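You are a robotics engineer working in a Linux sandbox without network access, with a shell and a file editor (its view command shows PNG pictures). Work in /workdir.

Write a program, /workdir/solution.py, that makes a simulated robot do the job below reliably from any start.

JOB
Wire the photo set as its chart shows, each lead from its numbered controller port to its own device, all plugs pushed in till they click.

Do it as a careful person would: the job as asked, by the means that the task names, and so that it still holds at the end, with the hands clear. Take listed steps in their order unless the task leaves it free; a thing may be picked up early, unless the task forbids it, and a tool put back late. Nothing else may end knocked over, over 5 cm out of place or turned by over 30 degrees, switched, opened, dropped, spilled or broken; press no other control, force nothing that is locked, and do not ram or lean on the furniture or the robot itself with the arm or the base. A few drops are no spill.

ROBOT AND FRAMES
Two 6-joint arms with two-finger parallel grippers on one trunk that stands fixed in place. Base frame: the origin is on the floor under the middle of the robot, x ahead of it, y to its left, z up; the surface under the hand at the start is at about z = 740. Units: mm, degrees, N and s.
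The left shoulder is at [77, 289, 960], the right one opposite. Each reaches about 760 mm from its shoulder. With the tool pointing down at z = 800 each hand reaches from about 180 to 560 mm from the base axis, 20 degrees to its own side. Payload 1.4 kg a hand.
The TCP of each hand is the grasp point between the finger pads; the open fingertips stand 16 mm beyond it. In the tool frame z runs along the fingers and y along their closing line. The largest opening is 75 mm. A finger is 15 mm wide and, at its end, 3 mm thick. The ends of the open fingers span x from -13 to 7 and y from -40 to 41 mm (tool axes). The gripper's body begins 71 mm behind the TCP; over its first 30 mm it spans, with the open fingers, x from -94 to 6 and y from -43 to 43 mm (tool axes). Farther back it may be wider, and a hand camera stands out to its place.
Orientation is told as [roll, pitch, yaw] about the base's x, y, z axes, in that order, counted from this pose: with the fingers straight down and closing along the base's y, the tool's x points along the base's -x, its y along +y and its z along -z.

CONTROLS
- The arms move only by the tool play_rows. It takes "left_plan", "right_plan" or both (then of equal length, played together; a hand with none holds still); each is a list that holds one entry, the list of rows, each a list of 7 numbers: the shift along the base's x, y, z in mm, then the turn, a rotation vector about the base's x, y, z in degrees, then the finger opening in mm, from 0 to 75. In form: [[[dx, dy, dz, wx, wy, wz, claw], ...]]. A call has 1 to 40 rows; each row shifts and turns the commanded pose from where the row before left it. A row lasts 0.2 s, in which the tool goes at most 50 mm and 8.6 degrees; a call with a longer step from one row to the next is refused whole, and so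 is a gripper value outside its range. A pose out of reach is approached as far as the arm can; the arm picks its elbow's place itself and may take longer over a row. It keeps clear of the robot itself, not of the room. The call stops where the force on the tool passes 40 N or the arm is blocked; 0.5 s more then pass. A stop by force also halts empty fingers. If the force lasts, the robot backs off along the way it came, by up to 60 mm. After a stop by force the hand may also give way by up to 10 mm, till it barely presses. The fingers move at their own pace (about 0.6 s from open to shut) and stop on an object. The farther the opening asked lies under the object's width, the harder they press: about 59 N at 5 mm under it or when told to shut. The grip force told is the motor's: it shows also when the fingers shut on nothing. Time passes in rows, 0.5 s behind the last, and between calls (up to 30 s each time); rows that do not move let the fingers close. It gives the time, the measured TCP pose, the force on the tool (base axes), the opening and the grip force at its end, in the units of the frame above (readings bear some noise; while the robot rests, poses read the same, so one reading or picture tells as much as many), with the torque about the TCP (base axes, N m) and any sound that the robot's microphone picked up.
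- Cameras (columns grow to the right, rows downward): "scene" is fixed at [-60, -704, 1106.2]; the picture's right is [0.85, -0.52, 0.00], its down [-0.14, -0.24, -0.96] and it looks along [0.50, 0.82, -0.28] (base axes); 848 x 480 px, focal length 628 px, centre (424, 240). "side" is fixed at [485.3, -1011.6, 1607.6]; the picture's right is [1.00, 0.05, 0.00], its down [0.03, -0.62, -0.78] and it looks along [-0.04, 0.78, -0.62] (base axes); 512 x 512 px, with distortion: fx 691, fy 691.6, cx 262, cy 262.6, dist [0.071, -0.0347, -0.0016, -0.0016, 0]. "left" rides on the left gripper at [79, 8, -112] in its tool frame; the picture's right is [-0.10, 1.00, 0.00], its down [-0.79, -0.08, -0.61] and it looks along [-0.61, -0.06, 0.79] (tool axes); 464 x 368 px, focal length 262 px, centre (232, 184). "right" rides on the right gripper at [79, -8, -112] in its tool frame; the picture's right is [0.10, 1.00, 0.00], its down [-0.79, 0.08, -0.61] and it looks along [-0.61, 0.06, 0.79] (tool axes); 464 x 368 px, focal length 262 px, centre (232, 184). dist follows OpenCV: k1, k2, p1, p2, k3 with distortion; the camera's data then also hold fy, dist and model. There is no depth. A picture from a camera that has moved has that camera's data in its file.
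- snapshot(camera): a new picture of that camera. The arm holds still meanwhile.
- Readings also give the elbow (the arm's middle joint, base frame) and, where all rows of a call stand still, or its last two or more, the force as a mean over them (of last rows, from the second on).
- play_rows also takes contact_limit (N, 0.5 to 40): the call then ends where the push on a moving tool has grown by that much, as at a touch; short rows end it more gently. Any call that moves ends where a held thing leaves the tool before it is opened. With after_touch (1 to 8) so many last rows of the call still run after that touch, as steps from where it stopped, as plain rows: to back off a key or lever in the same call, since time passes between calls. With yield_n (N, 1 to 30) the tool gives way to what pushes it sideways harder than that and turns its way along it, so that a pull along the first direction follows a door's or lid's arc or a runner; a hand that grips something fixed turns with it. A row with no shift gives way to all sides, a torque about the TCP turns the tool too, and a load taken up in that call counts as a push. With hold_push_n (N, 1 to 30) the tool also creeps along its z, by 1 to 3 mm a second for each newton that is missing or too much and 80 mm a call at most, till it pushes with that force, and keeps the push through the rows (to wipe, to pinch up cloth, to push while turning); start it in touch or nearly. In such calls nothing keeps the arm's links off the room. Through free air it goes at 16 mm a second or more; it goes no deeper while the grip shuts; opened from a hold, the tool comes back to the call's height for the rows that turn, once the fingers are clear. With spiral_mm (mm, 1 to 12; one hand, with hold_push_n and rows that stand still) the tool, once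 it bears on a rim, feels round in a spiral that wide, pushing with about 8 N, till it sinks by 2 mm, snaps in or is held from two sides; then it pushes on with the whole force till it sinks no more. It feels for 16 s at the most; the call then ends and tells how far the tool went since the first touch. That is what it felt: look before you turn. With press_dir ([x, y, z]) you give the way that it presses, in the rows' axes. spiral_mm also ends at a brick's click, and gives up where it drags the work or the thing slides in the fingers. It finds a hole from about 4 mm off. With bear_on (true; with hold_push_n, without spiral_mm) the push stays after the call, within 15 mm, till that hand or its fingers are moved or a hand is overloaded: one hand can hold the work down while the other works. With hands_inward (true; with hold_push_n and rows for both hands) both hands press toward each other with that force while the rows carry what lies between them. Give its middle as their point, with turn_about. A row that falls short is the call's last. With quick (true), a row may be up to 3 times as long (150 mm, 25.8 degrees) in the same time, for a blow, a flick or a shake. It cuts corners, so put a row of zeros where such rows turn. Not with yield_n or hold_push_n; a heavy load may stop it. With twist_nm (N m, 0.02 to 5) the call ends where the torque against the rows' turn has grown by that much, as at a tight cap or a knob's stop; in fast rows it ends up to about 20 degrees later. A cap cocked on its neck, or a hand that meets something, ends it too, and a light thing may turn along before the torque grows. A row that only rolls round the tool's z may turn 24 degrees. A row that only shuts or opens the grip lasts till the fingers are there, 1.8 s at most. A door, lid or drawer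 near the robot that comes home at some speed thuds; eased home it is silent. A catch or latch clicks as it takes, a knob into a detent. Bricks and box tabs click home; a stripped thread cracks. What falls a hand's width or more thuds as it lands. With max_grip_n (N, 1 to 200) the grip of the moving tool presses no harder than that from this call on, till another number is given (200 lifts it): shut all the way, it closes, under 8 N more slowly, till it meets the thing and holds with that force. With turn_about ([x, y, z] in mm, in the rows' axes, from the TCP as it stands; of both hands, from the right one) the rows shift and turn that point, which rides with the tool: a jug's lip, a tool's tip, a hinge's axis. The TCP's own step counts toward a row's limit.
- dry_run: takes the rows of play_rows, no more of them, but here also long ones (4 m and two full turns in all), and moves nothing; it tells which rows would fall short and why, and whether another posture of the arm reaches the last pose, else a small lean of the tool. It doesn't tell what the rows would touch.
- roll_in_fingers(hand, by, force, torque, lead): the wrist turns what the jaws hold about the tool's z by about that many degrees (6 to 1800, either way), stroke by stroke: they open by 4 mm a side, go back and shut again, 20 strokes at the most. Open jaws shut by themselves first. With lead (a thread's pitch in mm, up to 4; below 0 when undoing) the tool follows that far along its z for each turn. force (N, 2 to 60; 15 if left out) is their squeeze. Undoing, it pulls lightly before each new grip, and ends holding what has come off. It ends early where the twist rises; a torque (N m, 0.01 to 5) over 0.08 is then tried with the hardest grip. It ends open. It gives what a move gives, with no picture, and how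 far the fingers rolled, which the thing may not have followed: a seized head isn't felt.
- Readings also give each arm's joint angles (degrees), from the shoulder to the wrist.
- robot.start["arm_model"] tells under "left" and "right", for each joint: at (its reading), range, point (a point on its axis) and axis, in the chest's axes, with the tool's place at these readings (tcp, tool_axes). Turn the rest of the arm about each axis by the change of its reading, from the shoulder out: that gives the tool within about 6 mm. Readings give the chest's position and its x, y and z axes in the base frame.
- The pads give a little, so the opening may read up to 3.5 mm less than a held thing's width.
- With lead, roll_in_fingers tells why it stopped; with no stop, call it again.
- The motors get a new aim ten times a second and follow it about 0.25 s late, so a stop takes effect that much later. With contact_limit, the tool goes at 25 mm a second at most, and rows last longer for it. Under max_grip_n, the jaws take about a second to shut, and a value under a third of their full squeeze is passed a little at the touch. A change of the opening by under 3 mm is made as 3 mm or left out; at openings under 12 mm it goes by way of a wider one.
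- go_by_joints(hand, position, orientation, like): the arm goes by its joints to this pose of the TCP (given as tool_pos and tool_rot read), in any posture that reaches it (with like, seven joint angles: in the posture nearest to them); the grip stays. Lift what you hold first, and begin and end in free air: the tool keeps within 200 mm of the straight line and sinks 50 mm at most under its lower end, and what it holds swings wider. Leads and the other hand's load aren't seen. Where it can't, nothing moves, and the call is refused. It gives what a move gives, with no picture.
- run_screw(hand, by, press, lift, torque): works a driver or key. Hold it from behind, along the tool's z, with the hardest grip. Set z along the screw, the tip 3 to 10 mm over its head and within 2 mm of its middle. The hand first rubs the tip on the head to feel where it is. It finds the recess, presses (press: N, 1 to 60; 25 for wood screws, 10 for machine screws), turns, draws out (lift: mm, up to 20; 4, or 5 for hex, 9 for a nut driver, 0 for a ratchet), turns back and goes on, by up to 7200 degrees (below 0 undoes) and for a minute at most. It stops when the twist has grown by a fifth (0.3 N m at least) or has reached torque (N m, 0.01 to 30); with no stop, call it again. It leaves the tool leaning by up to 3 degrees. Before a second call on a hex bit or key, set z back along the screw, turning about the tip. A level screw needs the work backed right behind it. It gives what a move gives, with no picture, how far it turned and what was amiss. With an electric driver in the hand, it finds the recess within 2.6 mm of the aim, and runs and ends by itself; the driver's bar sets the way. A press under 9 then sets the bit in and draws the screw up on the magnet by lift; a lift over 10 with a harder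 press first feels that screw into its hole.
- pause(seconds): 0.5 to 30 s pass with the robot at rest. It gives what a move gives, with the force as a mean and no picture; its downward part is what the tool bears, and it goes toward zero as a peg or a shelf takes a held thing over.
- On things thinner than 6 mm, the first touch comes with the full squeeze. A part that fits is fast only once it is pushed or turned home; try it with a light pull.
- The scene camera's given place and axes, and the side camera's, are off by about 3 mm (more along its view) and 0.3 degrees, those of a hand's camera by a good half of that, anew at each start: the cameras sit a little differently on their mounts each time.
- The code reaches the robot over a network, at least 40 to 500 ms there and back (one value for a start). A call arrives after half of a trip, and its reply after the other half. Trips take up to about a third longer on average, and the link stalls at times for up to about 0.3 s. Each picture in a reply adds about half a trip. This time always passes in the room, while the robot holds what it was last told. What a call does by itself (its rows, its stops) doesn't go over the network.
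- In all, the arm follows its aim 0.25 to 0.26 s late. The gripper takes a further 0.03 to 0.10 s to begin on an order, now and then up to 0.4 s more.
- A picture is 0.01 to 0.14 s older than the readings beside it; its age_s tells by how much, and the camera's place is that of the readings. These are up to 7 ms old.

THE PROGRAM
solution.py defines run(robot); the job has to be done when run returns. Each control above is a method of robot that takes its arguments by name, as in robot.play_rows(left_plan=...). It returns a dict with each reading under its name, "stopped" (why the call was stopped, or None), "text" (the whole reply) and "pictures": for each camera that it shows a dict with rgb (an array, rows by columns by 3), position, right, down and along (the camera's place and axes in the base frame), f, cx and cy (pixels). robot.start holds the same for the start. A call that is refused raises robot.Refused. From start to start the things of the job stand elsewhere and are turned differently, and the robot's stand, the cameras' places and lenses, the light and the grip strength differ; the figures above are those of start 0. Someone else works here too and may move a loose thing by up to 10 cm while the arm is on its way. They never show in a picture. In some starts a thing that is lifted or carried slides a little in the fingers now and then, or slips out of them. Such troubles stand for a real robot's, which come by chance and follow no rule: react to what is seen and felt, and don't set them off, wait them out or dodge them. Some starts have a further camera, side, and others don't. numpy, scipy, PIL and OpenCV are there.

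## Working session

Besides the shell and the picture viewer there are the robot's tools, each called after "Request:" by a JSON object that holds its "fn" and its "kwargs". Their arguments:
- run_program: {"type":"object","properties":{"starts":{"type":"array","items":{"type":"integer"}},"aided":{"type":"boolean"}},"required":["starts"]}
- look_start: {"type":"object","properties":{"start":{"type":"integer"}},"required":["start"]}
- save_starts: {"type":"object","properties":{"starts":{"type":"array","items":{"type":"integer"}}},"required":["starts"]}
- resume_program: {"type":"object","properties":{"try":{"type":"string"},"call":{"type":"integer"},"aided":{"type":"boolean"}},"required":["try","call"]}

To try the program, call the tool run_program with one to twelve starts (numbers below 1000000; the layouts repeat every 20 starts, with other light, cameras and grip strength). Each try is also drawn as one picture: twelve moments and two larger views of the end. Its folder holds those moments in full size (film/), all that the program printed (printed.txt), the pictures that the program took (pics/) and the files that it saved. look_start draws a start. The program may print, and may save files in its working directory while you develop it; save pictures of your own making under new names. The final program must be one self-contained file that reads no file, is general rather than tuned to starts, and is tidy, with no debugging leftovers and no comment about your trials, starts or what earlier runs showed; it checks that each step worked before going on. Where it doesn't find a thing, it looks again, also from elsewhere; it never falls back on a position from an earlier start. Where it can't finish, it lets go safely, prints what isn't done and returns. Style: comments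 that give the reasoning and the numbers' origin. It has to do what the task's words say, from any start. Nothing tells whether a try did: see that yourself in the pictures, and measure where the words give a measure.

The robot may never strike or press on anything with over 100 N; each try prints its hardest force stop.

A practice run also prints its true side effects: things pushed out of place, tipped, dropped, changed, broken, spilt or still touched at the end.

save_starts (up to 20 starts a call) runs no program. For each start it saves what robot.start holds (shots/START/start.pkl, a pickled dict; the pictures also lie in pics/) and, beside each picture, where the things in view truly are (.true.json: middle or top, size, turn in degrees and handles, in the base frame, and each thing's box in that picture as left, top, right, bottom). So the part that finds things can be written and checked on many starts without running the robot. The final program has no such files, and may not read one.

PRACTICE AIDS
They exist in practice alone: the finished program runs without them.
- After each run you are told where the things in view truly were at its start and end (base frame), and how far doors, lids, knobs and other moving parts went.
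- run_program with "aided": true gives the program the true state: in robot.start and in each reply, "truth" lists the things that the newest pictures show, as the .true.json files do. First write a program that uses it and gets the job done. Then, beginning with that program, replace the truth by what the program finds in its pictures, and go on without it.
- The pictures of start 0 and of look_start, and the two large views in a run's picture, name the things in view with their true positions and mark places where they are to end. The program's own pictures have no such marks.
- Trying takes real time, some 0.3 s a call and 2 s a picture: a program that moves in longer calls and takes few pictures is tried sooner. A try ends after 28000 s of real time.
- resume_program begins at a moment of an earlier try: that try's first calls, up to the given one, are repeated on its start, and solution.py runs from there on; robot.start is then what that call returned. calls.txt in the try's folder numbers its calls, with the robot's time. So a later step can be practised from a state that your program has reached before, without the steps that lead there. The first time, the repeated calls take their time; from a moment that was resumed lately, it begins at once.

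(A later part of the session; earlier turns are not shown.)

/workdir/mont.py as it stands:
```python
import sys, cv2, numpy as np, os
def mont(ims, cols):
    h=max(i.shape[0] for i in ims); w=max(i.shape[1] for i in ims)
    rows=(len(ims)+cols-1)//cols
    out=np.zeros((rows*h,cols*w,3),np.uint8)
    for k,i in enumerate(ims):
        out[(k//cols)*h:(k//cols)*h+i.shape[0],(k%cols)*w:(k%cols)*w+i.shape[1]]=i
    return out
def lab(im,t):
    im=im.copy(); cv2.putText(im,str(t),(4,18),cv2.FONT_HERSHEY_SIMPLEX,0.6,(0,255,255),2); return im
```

Request:
{"fn": "run_program", "kwargs": {"starts": [0], "aided": true}}

```text
start 0: the program ran to its end; ended at 21 s after 25 calls; force stops 0; side effects: none; picture: runs/002_start0/film.png
truly, at the start (base frame, mm): yellow lead middle [488.0, 286.0, 743.0]; yellow plug middle [459.0, 195.0, 746.0], turned 174.0 degrees; yellow plug middle [501.0, 191.0, 746.0], turned 176.0 degrees; red lead middle [421.0, 270.0, 743.0]; red plug middle [344.0, 143.0, 746.0], turned 156.0 degrees; red plug middle [386.0, 133.0, 746.0], turned 164.0 degrees; blue lead middle [310.0, -267.0, 743.0]; blue plug middle [299.0, -121.0, 746.0], turned -3.0 degrees; blue plug middle [341.0, -126.0, 746.0], turned -9.0 degrees; green lead middle [432.0, -121.0, 742.0]; green plug middle [348.0, -24.0, 746.0], turned 32.0 degrees; green plug middle [384.0, -2.0, 746.0], turned 32.0 degrees; white lead middle [354.0, -303.0, 743.0]; white plug middle [390.0, -214.0, 746.0], turned -32.0 degrees; white plug middle [424.0, -233.0, 746.0], turned -33.0 degrees
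truly, at the end (base frame, mm): yellow lead middle [488.0, 286.0, 743.0]; yellow plug middle [459.0, 195.0, 746.0], turned 174.0 degrees; yellow plug middle [501.0, 191.0, 746.0], turned 176.0 degrees; red lead middle [421.0, 270.0, 743.0]; red plug middle [344.0, 143.0, 746.0], turned 156.0 degrees; red plug middle [386.0, 133.0, 746.0], turned 164.0 degrees; blue lead middle [310.0, -267.0, 743.0]; blue plug middle [299.0, -121.0, 746.0], turned -3.0 degrees; blue plug middle [341.0, -126.0, 746.0], turned -9.0 degrees; green lead middle [432.0, -121.0, 742.0]; green plug middle [348.0, -24.0, 746.0], turned 32.0 degrees; green plug middle [384.0, -2.0, 746.0], turned 32.0 degrees; white lead middle [354.0, -303.0, 743.0]; white plug middle [390.0, -214.0, 746.0], turned -32.0 degrees; white plug middle [424.0, -233.0, 746.0], turned -33.0 degrees

chest axes: [[1.0, 0.0, 0.0], [0.0, 1.0, 0.0], [0.0, 0.0, 1.0]]
SNAP right 0.6147453784942627 dict_keys(['stopped', 'text', 'taken', 'truth', 'pictures']) None
SNAP scene 0.532768964767456 dict_keys(['stopped', 'text', 'taken', 'truth', 'pictures']) None
SNAP side 0.4954869747161865 dict_keys(['stopped', 'text', 'taken', 'truth', 'pictures']) None
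GO right [ 341. -126.  790.] [0, -30, 81] real 2.578768253326416 []
t: 18.9
left_tool_pos: [298.9, 299.2, 948.1]
left_tool_rot: [0.1, 1.2, 0.7]
left_contact_force: [5.0, -0.7, 2.1]
left_mean force: [5.01, -0.84, 1.26]
left_moment: [0.0, 0.05, 0.08]
left_finger_gap: 75.0
left_grip_force: 0.2
left_joint angles: [0.1, 4.0, 0.0, 108.0, 69.2, 90.0, 0.8]
left_elbow: [98.1, 300.2, 1223.0]
right_tool_pos: [338.9, -130.7, 782.5]
right_tool_rot: [0.6, -28.9, 79.5]
right_contact_force: [-0.1, 0.1, -4.2]
right_mean force: [0.47, -0.45, -3.67]
right_moment: [-0.02, -0.09, -0.11]
right_finger_gap: 75.0
right_grip_force: 0.1
right_joint angles: [25.1, 20.2, 0.0, 131.7, 10.8, 66.5, -50.9]
right_elbow: [161.1, -253.1, 1208.0]
right joints allow a turn about the tool's z of: [180.0, -60.0]
chest position: [0.1, 0.0, 960.1]
chest axes: [[1.0, 0.0, 0.0], [0.0, 1.0, 0.0], [0.0, 0.0, 1.0]]
SNAP right 0.5299603939056396 dict_keys(['stopped', 'text', 'taken', 'truth', 'pictures']) None
SNAP scene 0.5413830280303955 dict_keys(['stopped', 'text', 'taken', 'truth', 'pictures']) None
SNAP side 0.5136020183563232 dict_keys(['stopped', 'text', 'taken', 'truth', 'pictures']) None
GO right [ 341. -126.  790.] [0, -30, 81] real 0.8943314552307129 []
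t: 20.7
left_tool_pos: [298.8, 299.2, 948.1]
left_tool_rot: [0.1, 1.2, 0.7]
left_contact_force: [4.4, -1.3, 0.5]
left_mean force: [4.81, -0.45, 1.1]
left_moment: [0.01, 0.07, 0.11]
left_finger_gap: 75.0
left_grip_force: 0.0
left_joint angles: [0.1, 4.0, 0.0, 108.0, 69.2, 90.0, 0.8]
left_elbow: [98.1, 300.2, 1223.0]
right_tool_pos: [338.0, -130.4, 782.7]
right_tool_rot: [0.9, -28.9, 79.4]
right_contact_force: [-0.1, -0.3, -2.9]
right_mean force: [-0.73, -0.27, -3.33]
right_moment: [-0.05, -0.05, -0.08]
right_finger_gap: 19.8
right_grip_force: 0.0
right_joint angles: [25.1, 20.2, 0.0, 131.6, 11.2, 66.3, -51.0]
right_elbow: [161.1, -253.1, 1208.0]
right joints allow a turn about the tool's z of: [180.0, -60.0]
chest position: [0.1, 0.0, 960.1]
chest axes: [[1.0, 0.0, 0.0], [0.0, 1.0, 0.0], [0.0, 0.0, 1.0]]
SNAP right 0.32717108726501465 dict_keys(['stopped', 'text', 'taken', 'truth', 'pictures']) None
```

```bash
cd /workdir; ls runs/002_start0 runs/002_start0/pics | head -60; cat runs/002_start0/calls.txt | cut -c1-200 | head -8; head -60 runs/002_start0/printed.txt | cut -c1-250; python3 -c "
import importlib.metadata as m
print([ (d.name,d.version) for d in m.distributions()])"
```

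```text
runs/002_start0:
calls.txt
film
film.png
log.pkl
pics
printed.txt
solution.py

runs/002_start0/pics:
000_left.json
000_left.png
000_right.json
000_right.png
000_scene.json
000_scene.png
000_side.json
000_side.png
003_right.json
003_right.png
004_scene.json
004_scene.png
005_side.json
005_side.png
007_right.json
007_right.png
009_right.json
009_right.png
010_scene.json
010_scene.png
011_side.json
011_side.png
013_right.json
013_right.png
015_right.json
015_right.png
018_right.json
018_right.png
019_scene.json
019_scene.png
020_side.json
020_side.png
022_right.json
022_right.png
023_scene.json
023_scene.png
024_side.json
024_side.png
026_right.json
026_right.png
1 2.6 s play_rows
2 4.7 s play_rows
3 4.8 s snapshot
4 4.9 s snapshot
5 4.9 s snapshot
6 6.9 s play_rows
7 7.0 s snapshot
8 8.6 s play_rows
['Refused', 'start']
GO left [300. 300. 950.] [0, 0, 0] real 1.7237422466278076 []
t: 2.6
left_tool_pos: [299.8, 298.8, 948.4]
left_tool_rot: [0.1, 1.2, 0.7]
left_contact_force: [5.9, -1.4, 1.6]
left_mean force: [7.31, -0.52, 2.02]
left_moment: [0.02, 0.05, 0.07]
left_finger_gap: 75.0
left_grip_force: 0.1
left_joint angles: [0.2, 4.1, 0.0, 107.8, 69.3, 90.0, 0.9]
left_elbow: [99.1, 299.9, 1223.0]
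right_tool_pos: [304.0, -133.8, 976.9]
right_tool_rot: [0.7, 0.2, 0.8]
right_contact_force: [0.8, 1.0, 0.2]
right_mean force: [0.15, -0.23, 0.04]
right_moment: [0.04, -0.02, 0.02]
right_finger_gap: 75.0
right_grip_force: 0.0
right_joint angles: [29.7, 13.1, 0.0, 90.6, 76.1, 89.3, 28.9]
right_elbow: [128.9, -260.0, 1217.1]
left joints allow a turn about the tool's z of: [120.0, -120.0]
chest position: [0.1, 0.0, 960.1]
chest axes: [[1.0, 0.0, 0.0], [0.0, 1.0, 0.0], [0.0, 0.0, 1.0]]
GO right [ 400. -100.  900.] [0, -30, 0] real 1.309666395187378 []
t: 4.7
left_tool_pos: [299.6, 298.8, 948.3]
left_tool_rot: [0.1, 1.2, 0.7]
left_contact_force: [5.9, -1.2, 1.3]
left_mean force: [6.0, -0.93, 1.92]
left_moment: [0.04, 0.03, 0.1]
left_finger_gap: 75.0
left_grip_force: 0.0
left_joint angles: [0.1, 4.1, 0.0, 107.8, 69.3, 90.0, 0.9]
left_elbow: [99.1, 299.9, 1223.0]
right_tool_pos: [401.6, -99.7, 909.9]
right_tool_rot: [1.0, -29.8, -0.2]
right_contact_force: [0.5, -1.4, 3.4]
right_mean force: [0.63, -1.1, 3.28]
right_moment: [-0.02, 0.12, 0.08]
right_finger_gap: 75.0
right_grip_force: 0.1
right_joint angles: [33.7, 13.9, 0.0, 106.9, 33.3, 105.2, 30.0]
right_elbow: [129.1, -254.0, 1216.0]
right joints allow a turn about the tool's z of: [90.0, -150.0]
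chest position: [0.1, 0.0, 960.1]
chest axes: [[1.0, 0.0, 0.0], [0.0, 1.0, 0.0], [0.0, 0.0, 1.0]]
SNAP right 0.5754826068878174 dict_keys(['stopped', 'text', 'taken', 'truth', 'pictures']) None
taken
SNAP scene 0.5135447978973389 dict_keys(['stopped', 'text', 'taken', 'truth', 'pictures']) None
SNAP side 0.48615527153015137 dict_keys(['stopped', 'text', 'taken', 'truth', 'pictures']) None
GO right [430. -20. 830.] [0, -30, 0] real 1.3985040187835693 []
t: 6.9
left_tool_pos: [299.5, 298.9, 948.3]
left_tool_rot: [0.1, 1.2, 0.7]
left_contact_force: [5.9, -0.5, 2.2]
left_mean force: [5.95, -0.59, 1.51]
left_moment: [0.02, 0.09, 0.11]
left_finger_gap: 75.0
left_grip_force: 0.0
[('opencv-python-headless', '4.12.0.88'), ('PyOpenGL', '3.1.10'), ('scipy', '1.16.1'), ('pillow', '12.3.0'), ('fsspec', '2024.12.0'), ('numpy', '2.3.5'), ('absl-py', '2.2.2'), ('glfw', '2.10.0'), ('mujoco', '3.10.0'), ('etils', '1.12.0'), ('typing_extensions', '4.15.0'), ('importlib_resources', '6.4.4'), ('zipp', '3.21.0')]
```

```bash
cd /workdir; python3 -c "
from mont import *
d='runs/002_start0/pics/'
ims=[lab(cv2.resize(cv2.imread(d+f'{n:03d}_right.png'),None,fx=1.5,fy=1.5,interpolation=cv2.INTER_CUBIC),n) for n in [3,7,9,13,15,18]]
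cv2.imwrite('view/a.png',mont(ims,3))
ims=[lab(cv2.imread(d+n+'.png'),n) for n in ['010_scene','019_scene','023_scene','024_side']]
cv2.imwrite('view/b.png',mont(ims,2))
"
```

```text
(no output)
```

View /workdir/view/a.png

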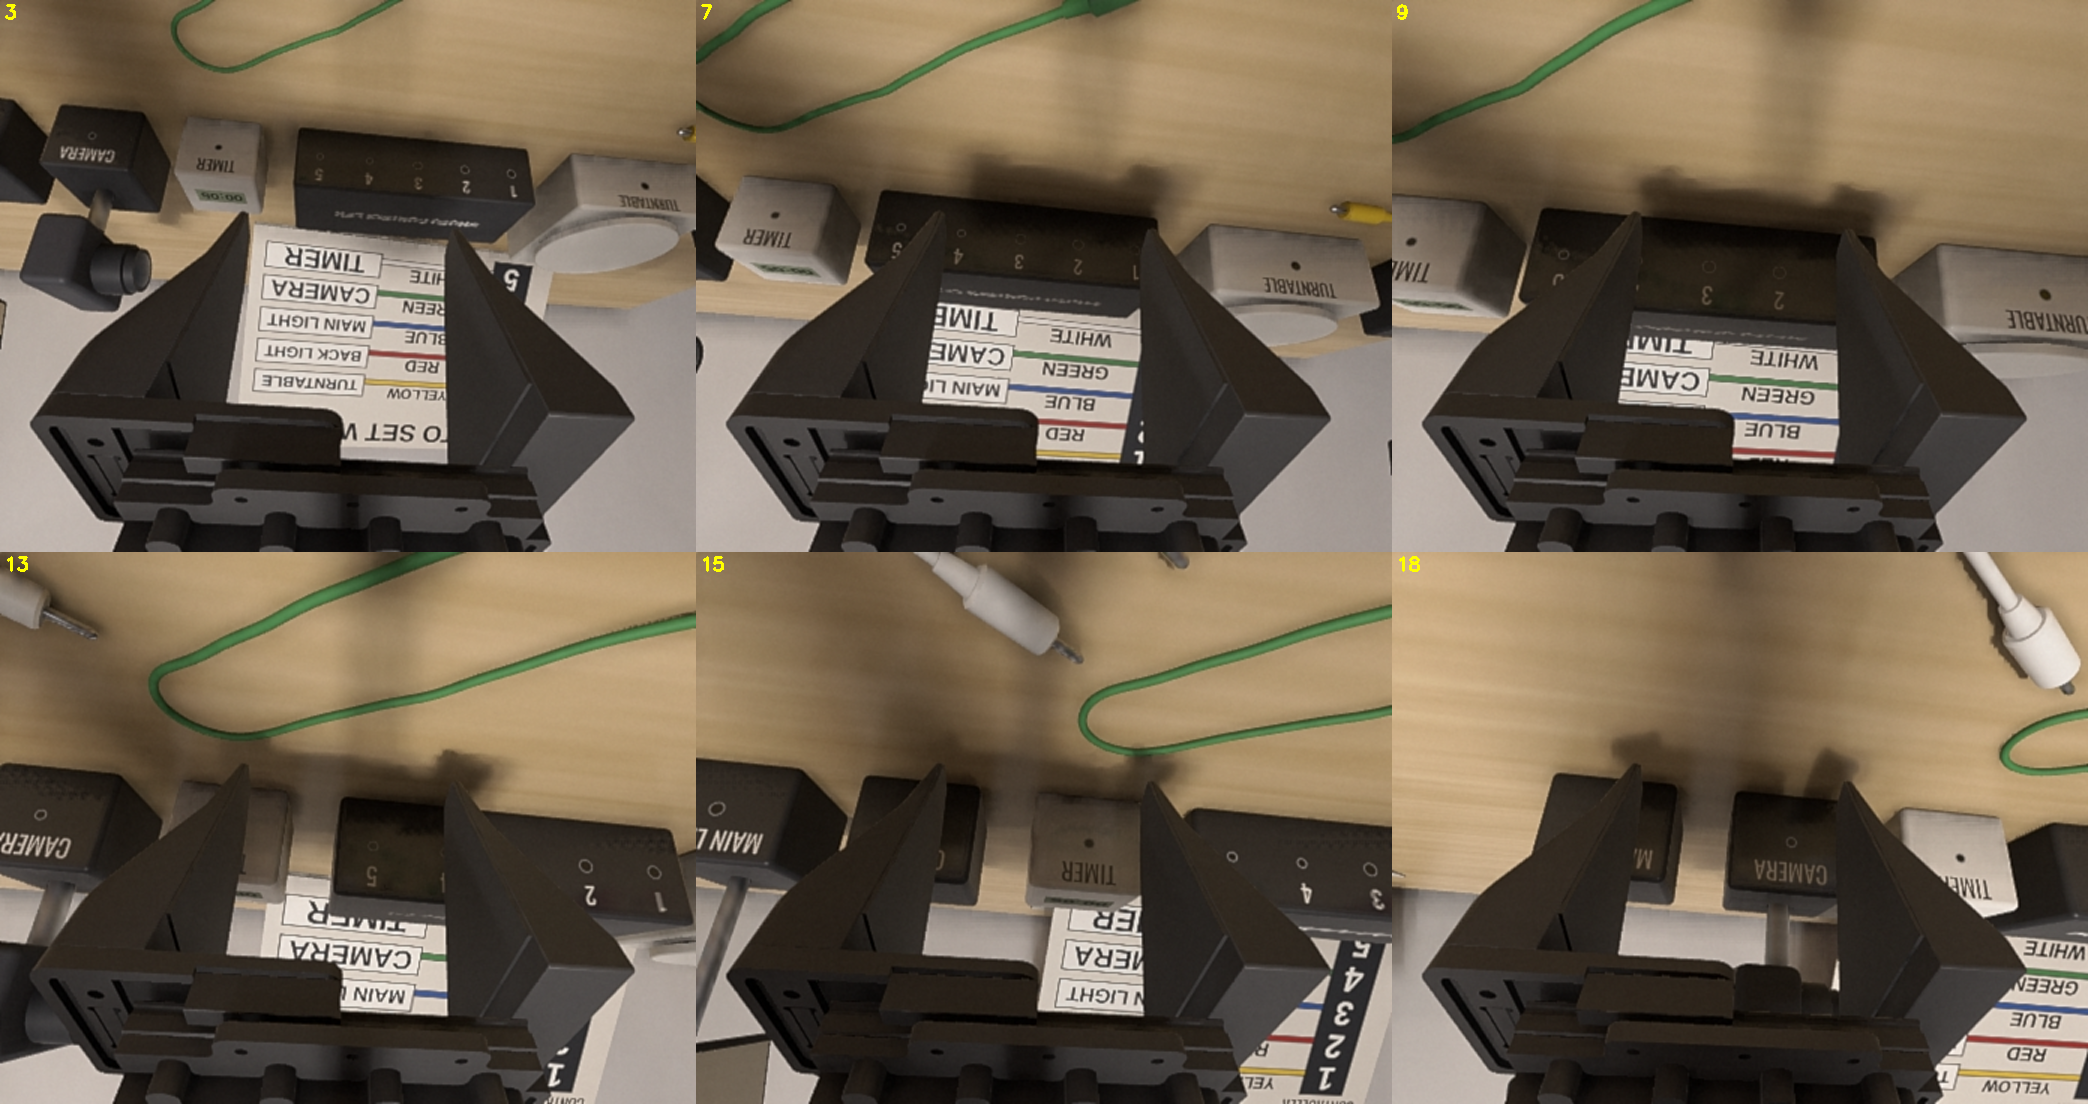

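View /workdir/view/b.png

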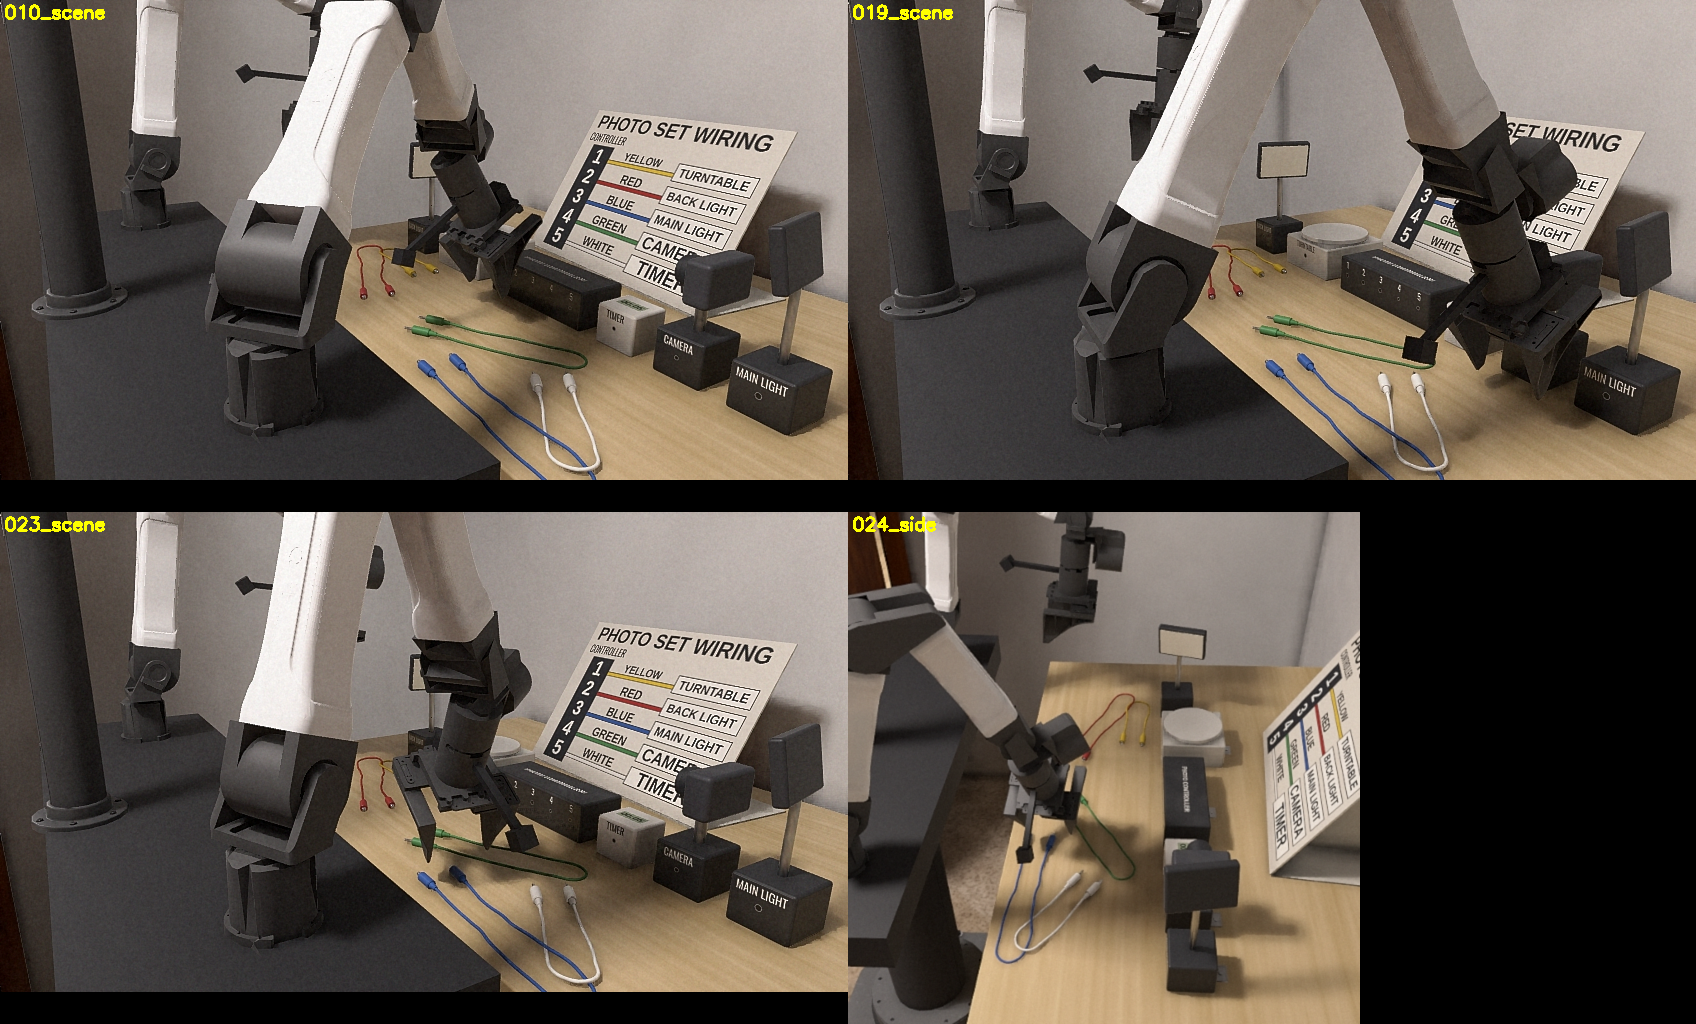

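```bash
cd /workdir; python3 -c "
from mont import *
a=cv2.imread('shots/6/pics/000_scene.png')[130:440,370:800]
a=cv2.resize(a,None,fx=4,fy=4,interpolation=cv2.INTER_CUBIC)
a=(255*(a/255.)**0.7).astype(np.uint8)
cv2.imwrite('view/a.png',a)
d='runs/002_start0/pics/'
ims=[cv2.resize(cv2.imread(d+f'{n:03d}_right.png'),None,fx=2,fy=2,interpolation=cv2.INTER_CUBIC) for n in [22,26]]
cv2.imwrite('view/b.png',mont(ims,2))
"
```

```text
(no output)
```

View /workdir/view/a.png

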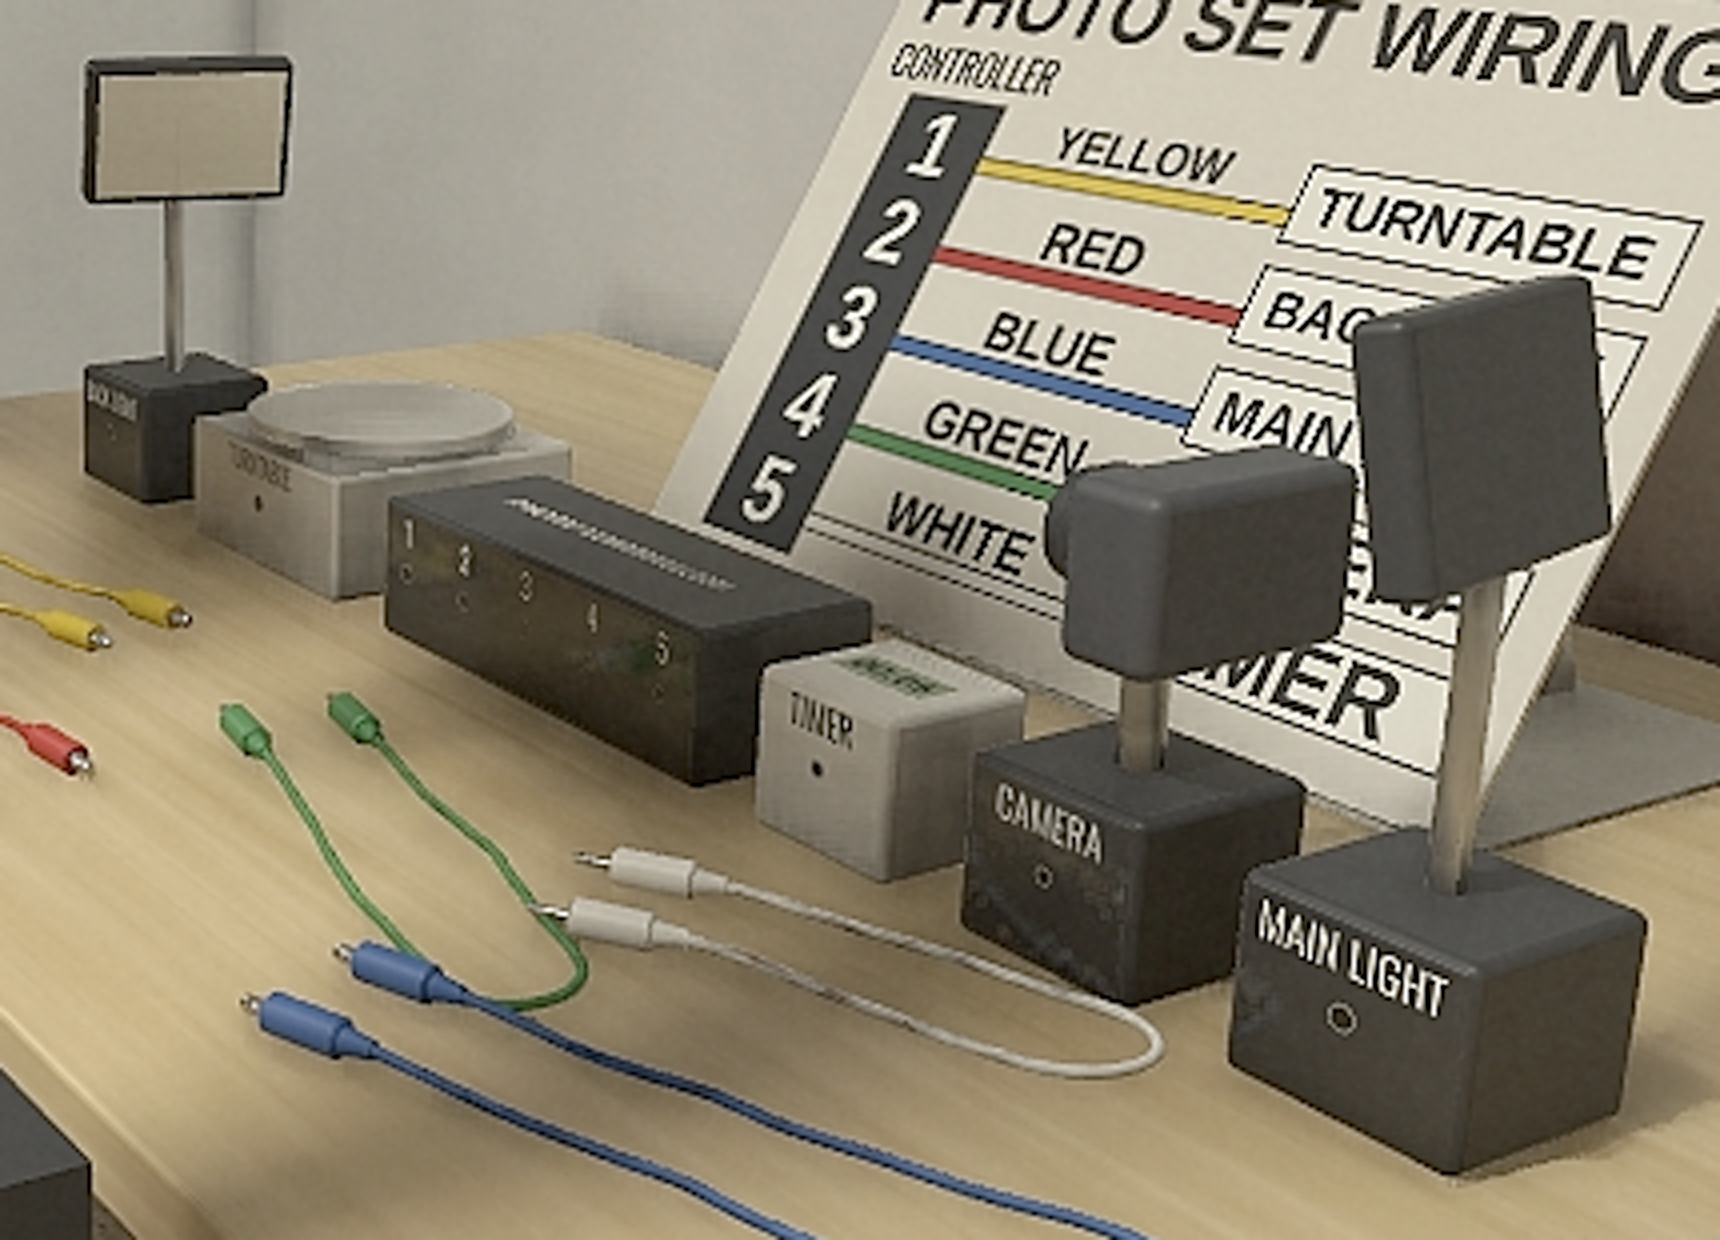

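View /workdir/view/b.png

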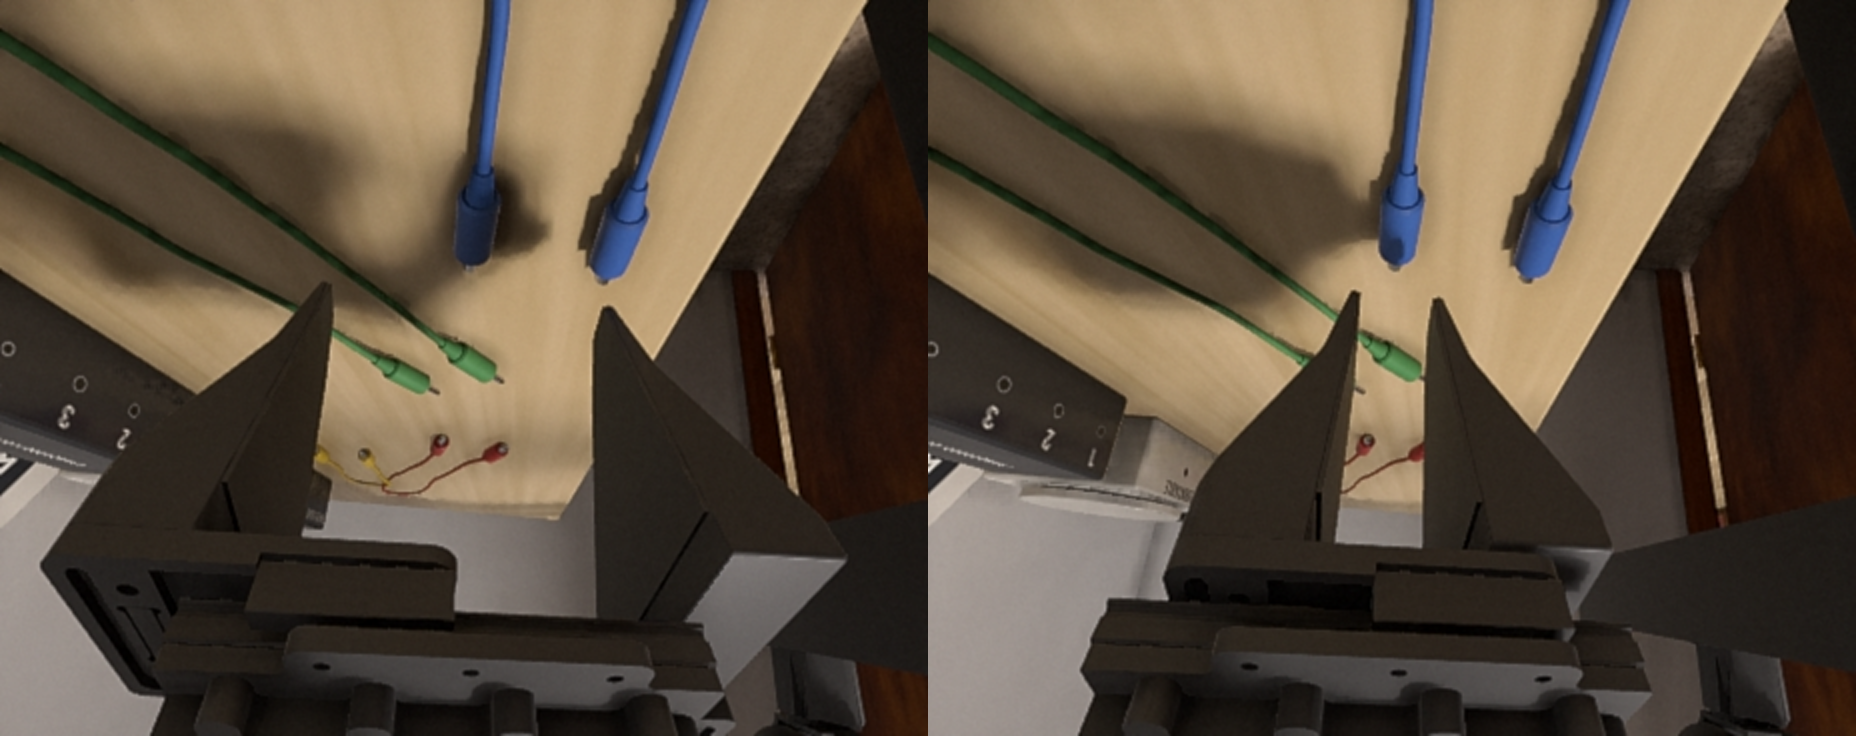

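```bash
cd /workdir; cat > lib.py <<'E'
import numpy as np, cv2, pickle, json, glob
from scipy.spatial.transform import Rotation as Rot
from mont import *
class Cam:
    def __init__(s,p):
        s.p=np.array(p['position'],float); R=np.array([p['right'],p['down'],p['along']],float)
        u,_,vt=np.linalg.svd(R); s.R=u@vt
        s.f=p['f']; s.fy=p.get('fy',p['f']); s.c=np.array([p['cx'],p['cy']])-0.5; s.dist=np.array(p['dist'],float) if 'dist' in p else None
        s.rgb=p.get('rgb')
    def proj(s,X):
        Y=(np.asarray(X,float)-s.p)@s.R.T
        x=Y[...,0]/Y[...,2]; y=Y[...,1]/Y[...,2]
        if s.dist is not None:
            k1,k2,p1,p2,k3=s.dist; r2=x*x+y*y; g=1+k1*r2+k2*r2**2+k3*r2**3
            x,y=x*g+2*p1*x*y+p2*(r2+2*x*x), y*g+p1*(r2+2*y*y)+2*p2*x*y
        return np.stack([x*s.f+s.c[0],y*s.fy+s.c[1]],-1)
    def ray(s,uv):
        uv=np.asarray(uv,float)
        x=(uv-s.c)/[s.f,s.fy]
        if s.dist is not None:
            x=cv2.undistortPoints(x.reshape(-1,1,2),np.eye(3),s.dist).reshape(x.shape)
        return np.concatenate([x,np.ones(x.shape[:-1]+(1,))],-1)@s.R
    def hit(s,uv,ax,val):
        d=s.ray(uv); return s.p+d*((val-s.p[ax])/d[...,ax])[...,None]
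def start(s): return pickle.load(open(f'shots/{s}/start.pkl','rb'))
def zoom(im,k): return cv2.resize(im,None,fx=k,fy=k,interpolation=cv2.INTER_CUBIC)
def gam(a,g=0.6): return (255*(a/255.)**g).astype(np.uint8)
E
python3 -c "
from lib import *
np.set_printoptions(precision=1,suppress=True)
c=Cam(start(6)['pictures']['scene'])
P=lambda q:(np.array(q)+.5)/4-.5+[370,130]
D={'main':dict(b=[(1228,1062),(1455,1178),(1620,1108)],f=[(1243,872),(1470,970),(1341,1017)]),
'cam':dict(b=[(960,920),(1133,1008)],f=[(972,752),(1143,826),(1043,876)],t=[(1305,780)]),
'timer':dict(b=[(753,818),(885,885)],f=[(762,662),(893,722),(817,769)],t=[(1025,690)]),
'ctl':dict(b=[(383,628),(697,788)],f=[(387,497),(706,630),(406,574),(463,601),(659,692)],t=[(873,600),(540,476)]),
'turn':dict(b=[(195,528),(333,600)],f=[(196,418),(333,476),(258,502)],t=[(572,442)]),
'back':dict(b=[(83,472),(145,503)],f=[(83,364),(145,392),(113,434)])}
for k,d in D.items():
    b=c.hit(P(d['b']),2,740); x=b[:2,0].mean(); f=c.hit(P(d['f']),0,x)
    print(k,'bottom',b.tolist().__repr__() and b.round(1).tolist(),'\n  face',f.round(1).tolist())
    if 't' in d: print('  top',c.hit(P(d['t']),2,f[1,2]).round(1).tolist())
"

```

```text
main bottom [[551.2, -345.8, 740.0], [551.4, -414.7, 740.0], [621.1, -413.0, 740.0]] 
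  face [[551.3, -344.1, 795.3], [551.3, -411.6, 795.3], [551.3, -378.1, 767.8]]
cam bottom [[553.6, -243.2, 740.0], [553.8, -310.6, 740.0]] 
  face [[553.7, -242.8, 794.9], [553.7, -308.1, 794.9], [553.7, -274.0, 766.5]]
  top [[623.0, -306.7, 794.9]]
timer bottom [[551.5, -149.4, 740.0], [551.8, -212.4, 740.0]] 
  face [[551.6, -149.4, 795.8], [551.6, -211.2, 794.7], [551.6, -178.6, 767.8]]
  top [[610.2, -209.6, 794.7]]
ctl bottom [[551.7, 84.3, 740.0], [552.2, -118.9, 740.0]] 
  face [[552.0, 83.3, 797.0], [552.0, -119.9, 798.4], [552.0, 68.0, 767.9], [552.0, 26.7, 767.9], [552.0, -96.3, 768.4]]
  top [[626.1, -122.0, 798.4], [624.0, 76.1, 798.4]]
turn bottom [[554.7, 255.2, 740.0], [553.5, 127.2, 740.0]] 
  face [[554.1, 252.8, 794.4], [554.1, 129.4, 794.9], [554.1, 193.9, 767.8]]
  top [[679.8, 128.5, 794.9]]
back bottom [[553.8, 375.0, 740.0], [554.3, 306.3, 740.0]] 
  face [[554.1, 373.9, 797.2], [554.1, 304.9, 796.5], [554.1, 340.4, 767.7]]
```

```bash
cd /workdir; cat > solution.py <<'E'
import numpy as np, pickle, time
from scipy.spatial.transform import Rotation as Rot
R0=np.diag([-1.,1,-1])
def rmat(rpy): return Rot.from_euler('xyz',rpy,degrees=True).as_matrix()@R0
def run(robot):
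    log=[]
    st=robot.start
    last=[st]
    cmd={h:[np.array(st[h+'_tool_pos']),rmat(st[h+'_tool_rot'])] for h in ('left','right')}
    def go(h,p,rpy,claw=14):
        p=np.array(p,float);R=rmat(rpy)
        d=p-cmd[h][0]; w=Rot.from_matrix(R@cmd[h][1].T).as_rotvec(degrees=True)
        n=int(max(np.linalg.norm(d)/25,np.linalg.norm(w)/6))+1
        rows=[list(d/n)+list(w/n)+[claw]]*n+[[0]*6+[claw]]*3
        r=robot.play_rows(**{h+'_plan':[rows]})
        cmd[h]=[p,R]; last[0]=r
        print('GO',h,p,rpy,r[h+'_tool_pos'],r[h+'_tool_rot'],r['stopped'],r[h+'_joint angles'])
        return r
    def snap(c,h=None):
        r=robot.snapshot(camera=c)
        log.append(dict(cam=c,pic=r['pictures'][c],truth=r.get('truth'),read={k:v for k,v in last[0].items() if k not in('pictures','truth')},cmd={k:list(v) for k,v in cmd.items()}))
    for h,s in (('left',1),('right',-1)):
        go(h,[280,330*s,980],[0,0,0])
    snap('scene')
    if 'side' in st['pictures']: snap('side')
    for h,s in (('left',1),('right',-1)):
        P=[([300,300,960],[0,-10,0]),([330,150,950],[0,-20,0]),([350,0,930],[0,-25,0]),([380,-100,880],[0,-30,0]),
           ([430,-80,800],[0,-35,0]),([450,0,790],[0,-30,0]),([450,80,790],[0,-40,0]),([450,170,790],[0,-30,0]),([450,260,790],[0,-35,0]),([450,350,790],[0,-30,0]),
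           ([400,350,860],[0,-40,0]),([400,250,860],[0,-40,-20]),([400,100,860],[0,-40,20]),([400,50,820],[0,-30,-45]),
           ([420,60,800],[0,-30,-70]),([430,200,800],[0,-30,-90]),([330,150,800],[0,-30,-60]),([330,50,800],[0,-20,-100]),([330,250,850],[0,-10,-45]),([300,300,900],[0,-30,-20])]
        for p,r in P:
            go(h,[p[0],p[1]*s,p[2]],[r[0]*s,r[1],r[2]*s]); snap(h)
        go(h,[280,330*s,980],[0,0,0])
    pickle.dump(dict(start=st,log=log),open('log.pkl','wb'))
E
```

```text
(no output)
```

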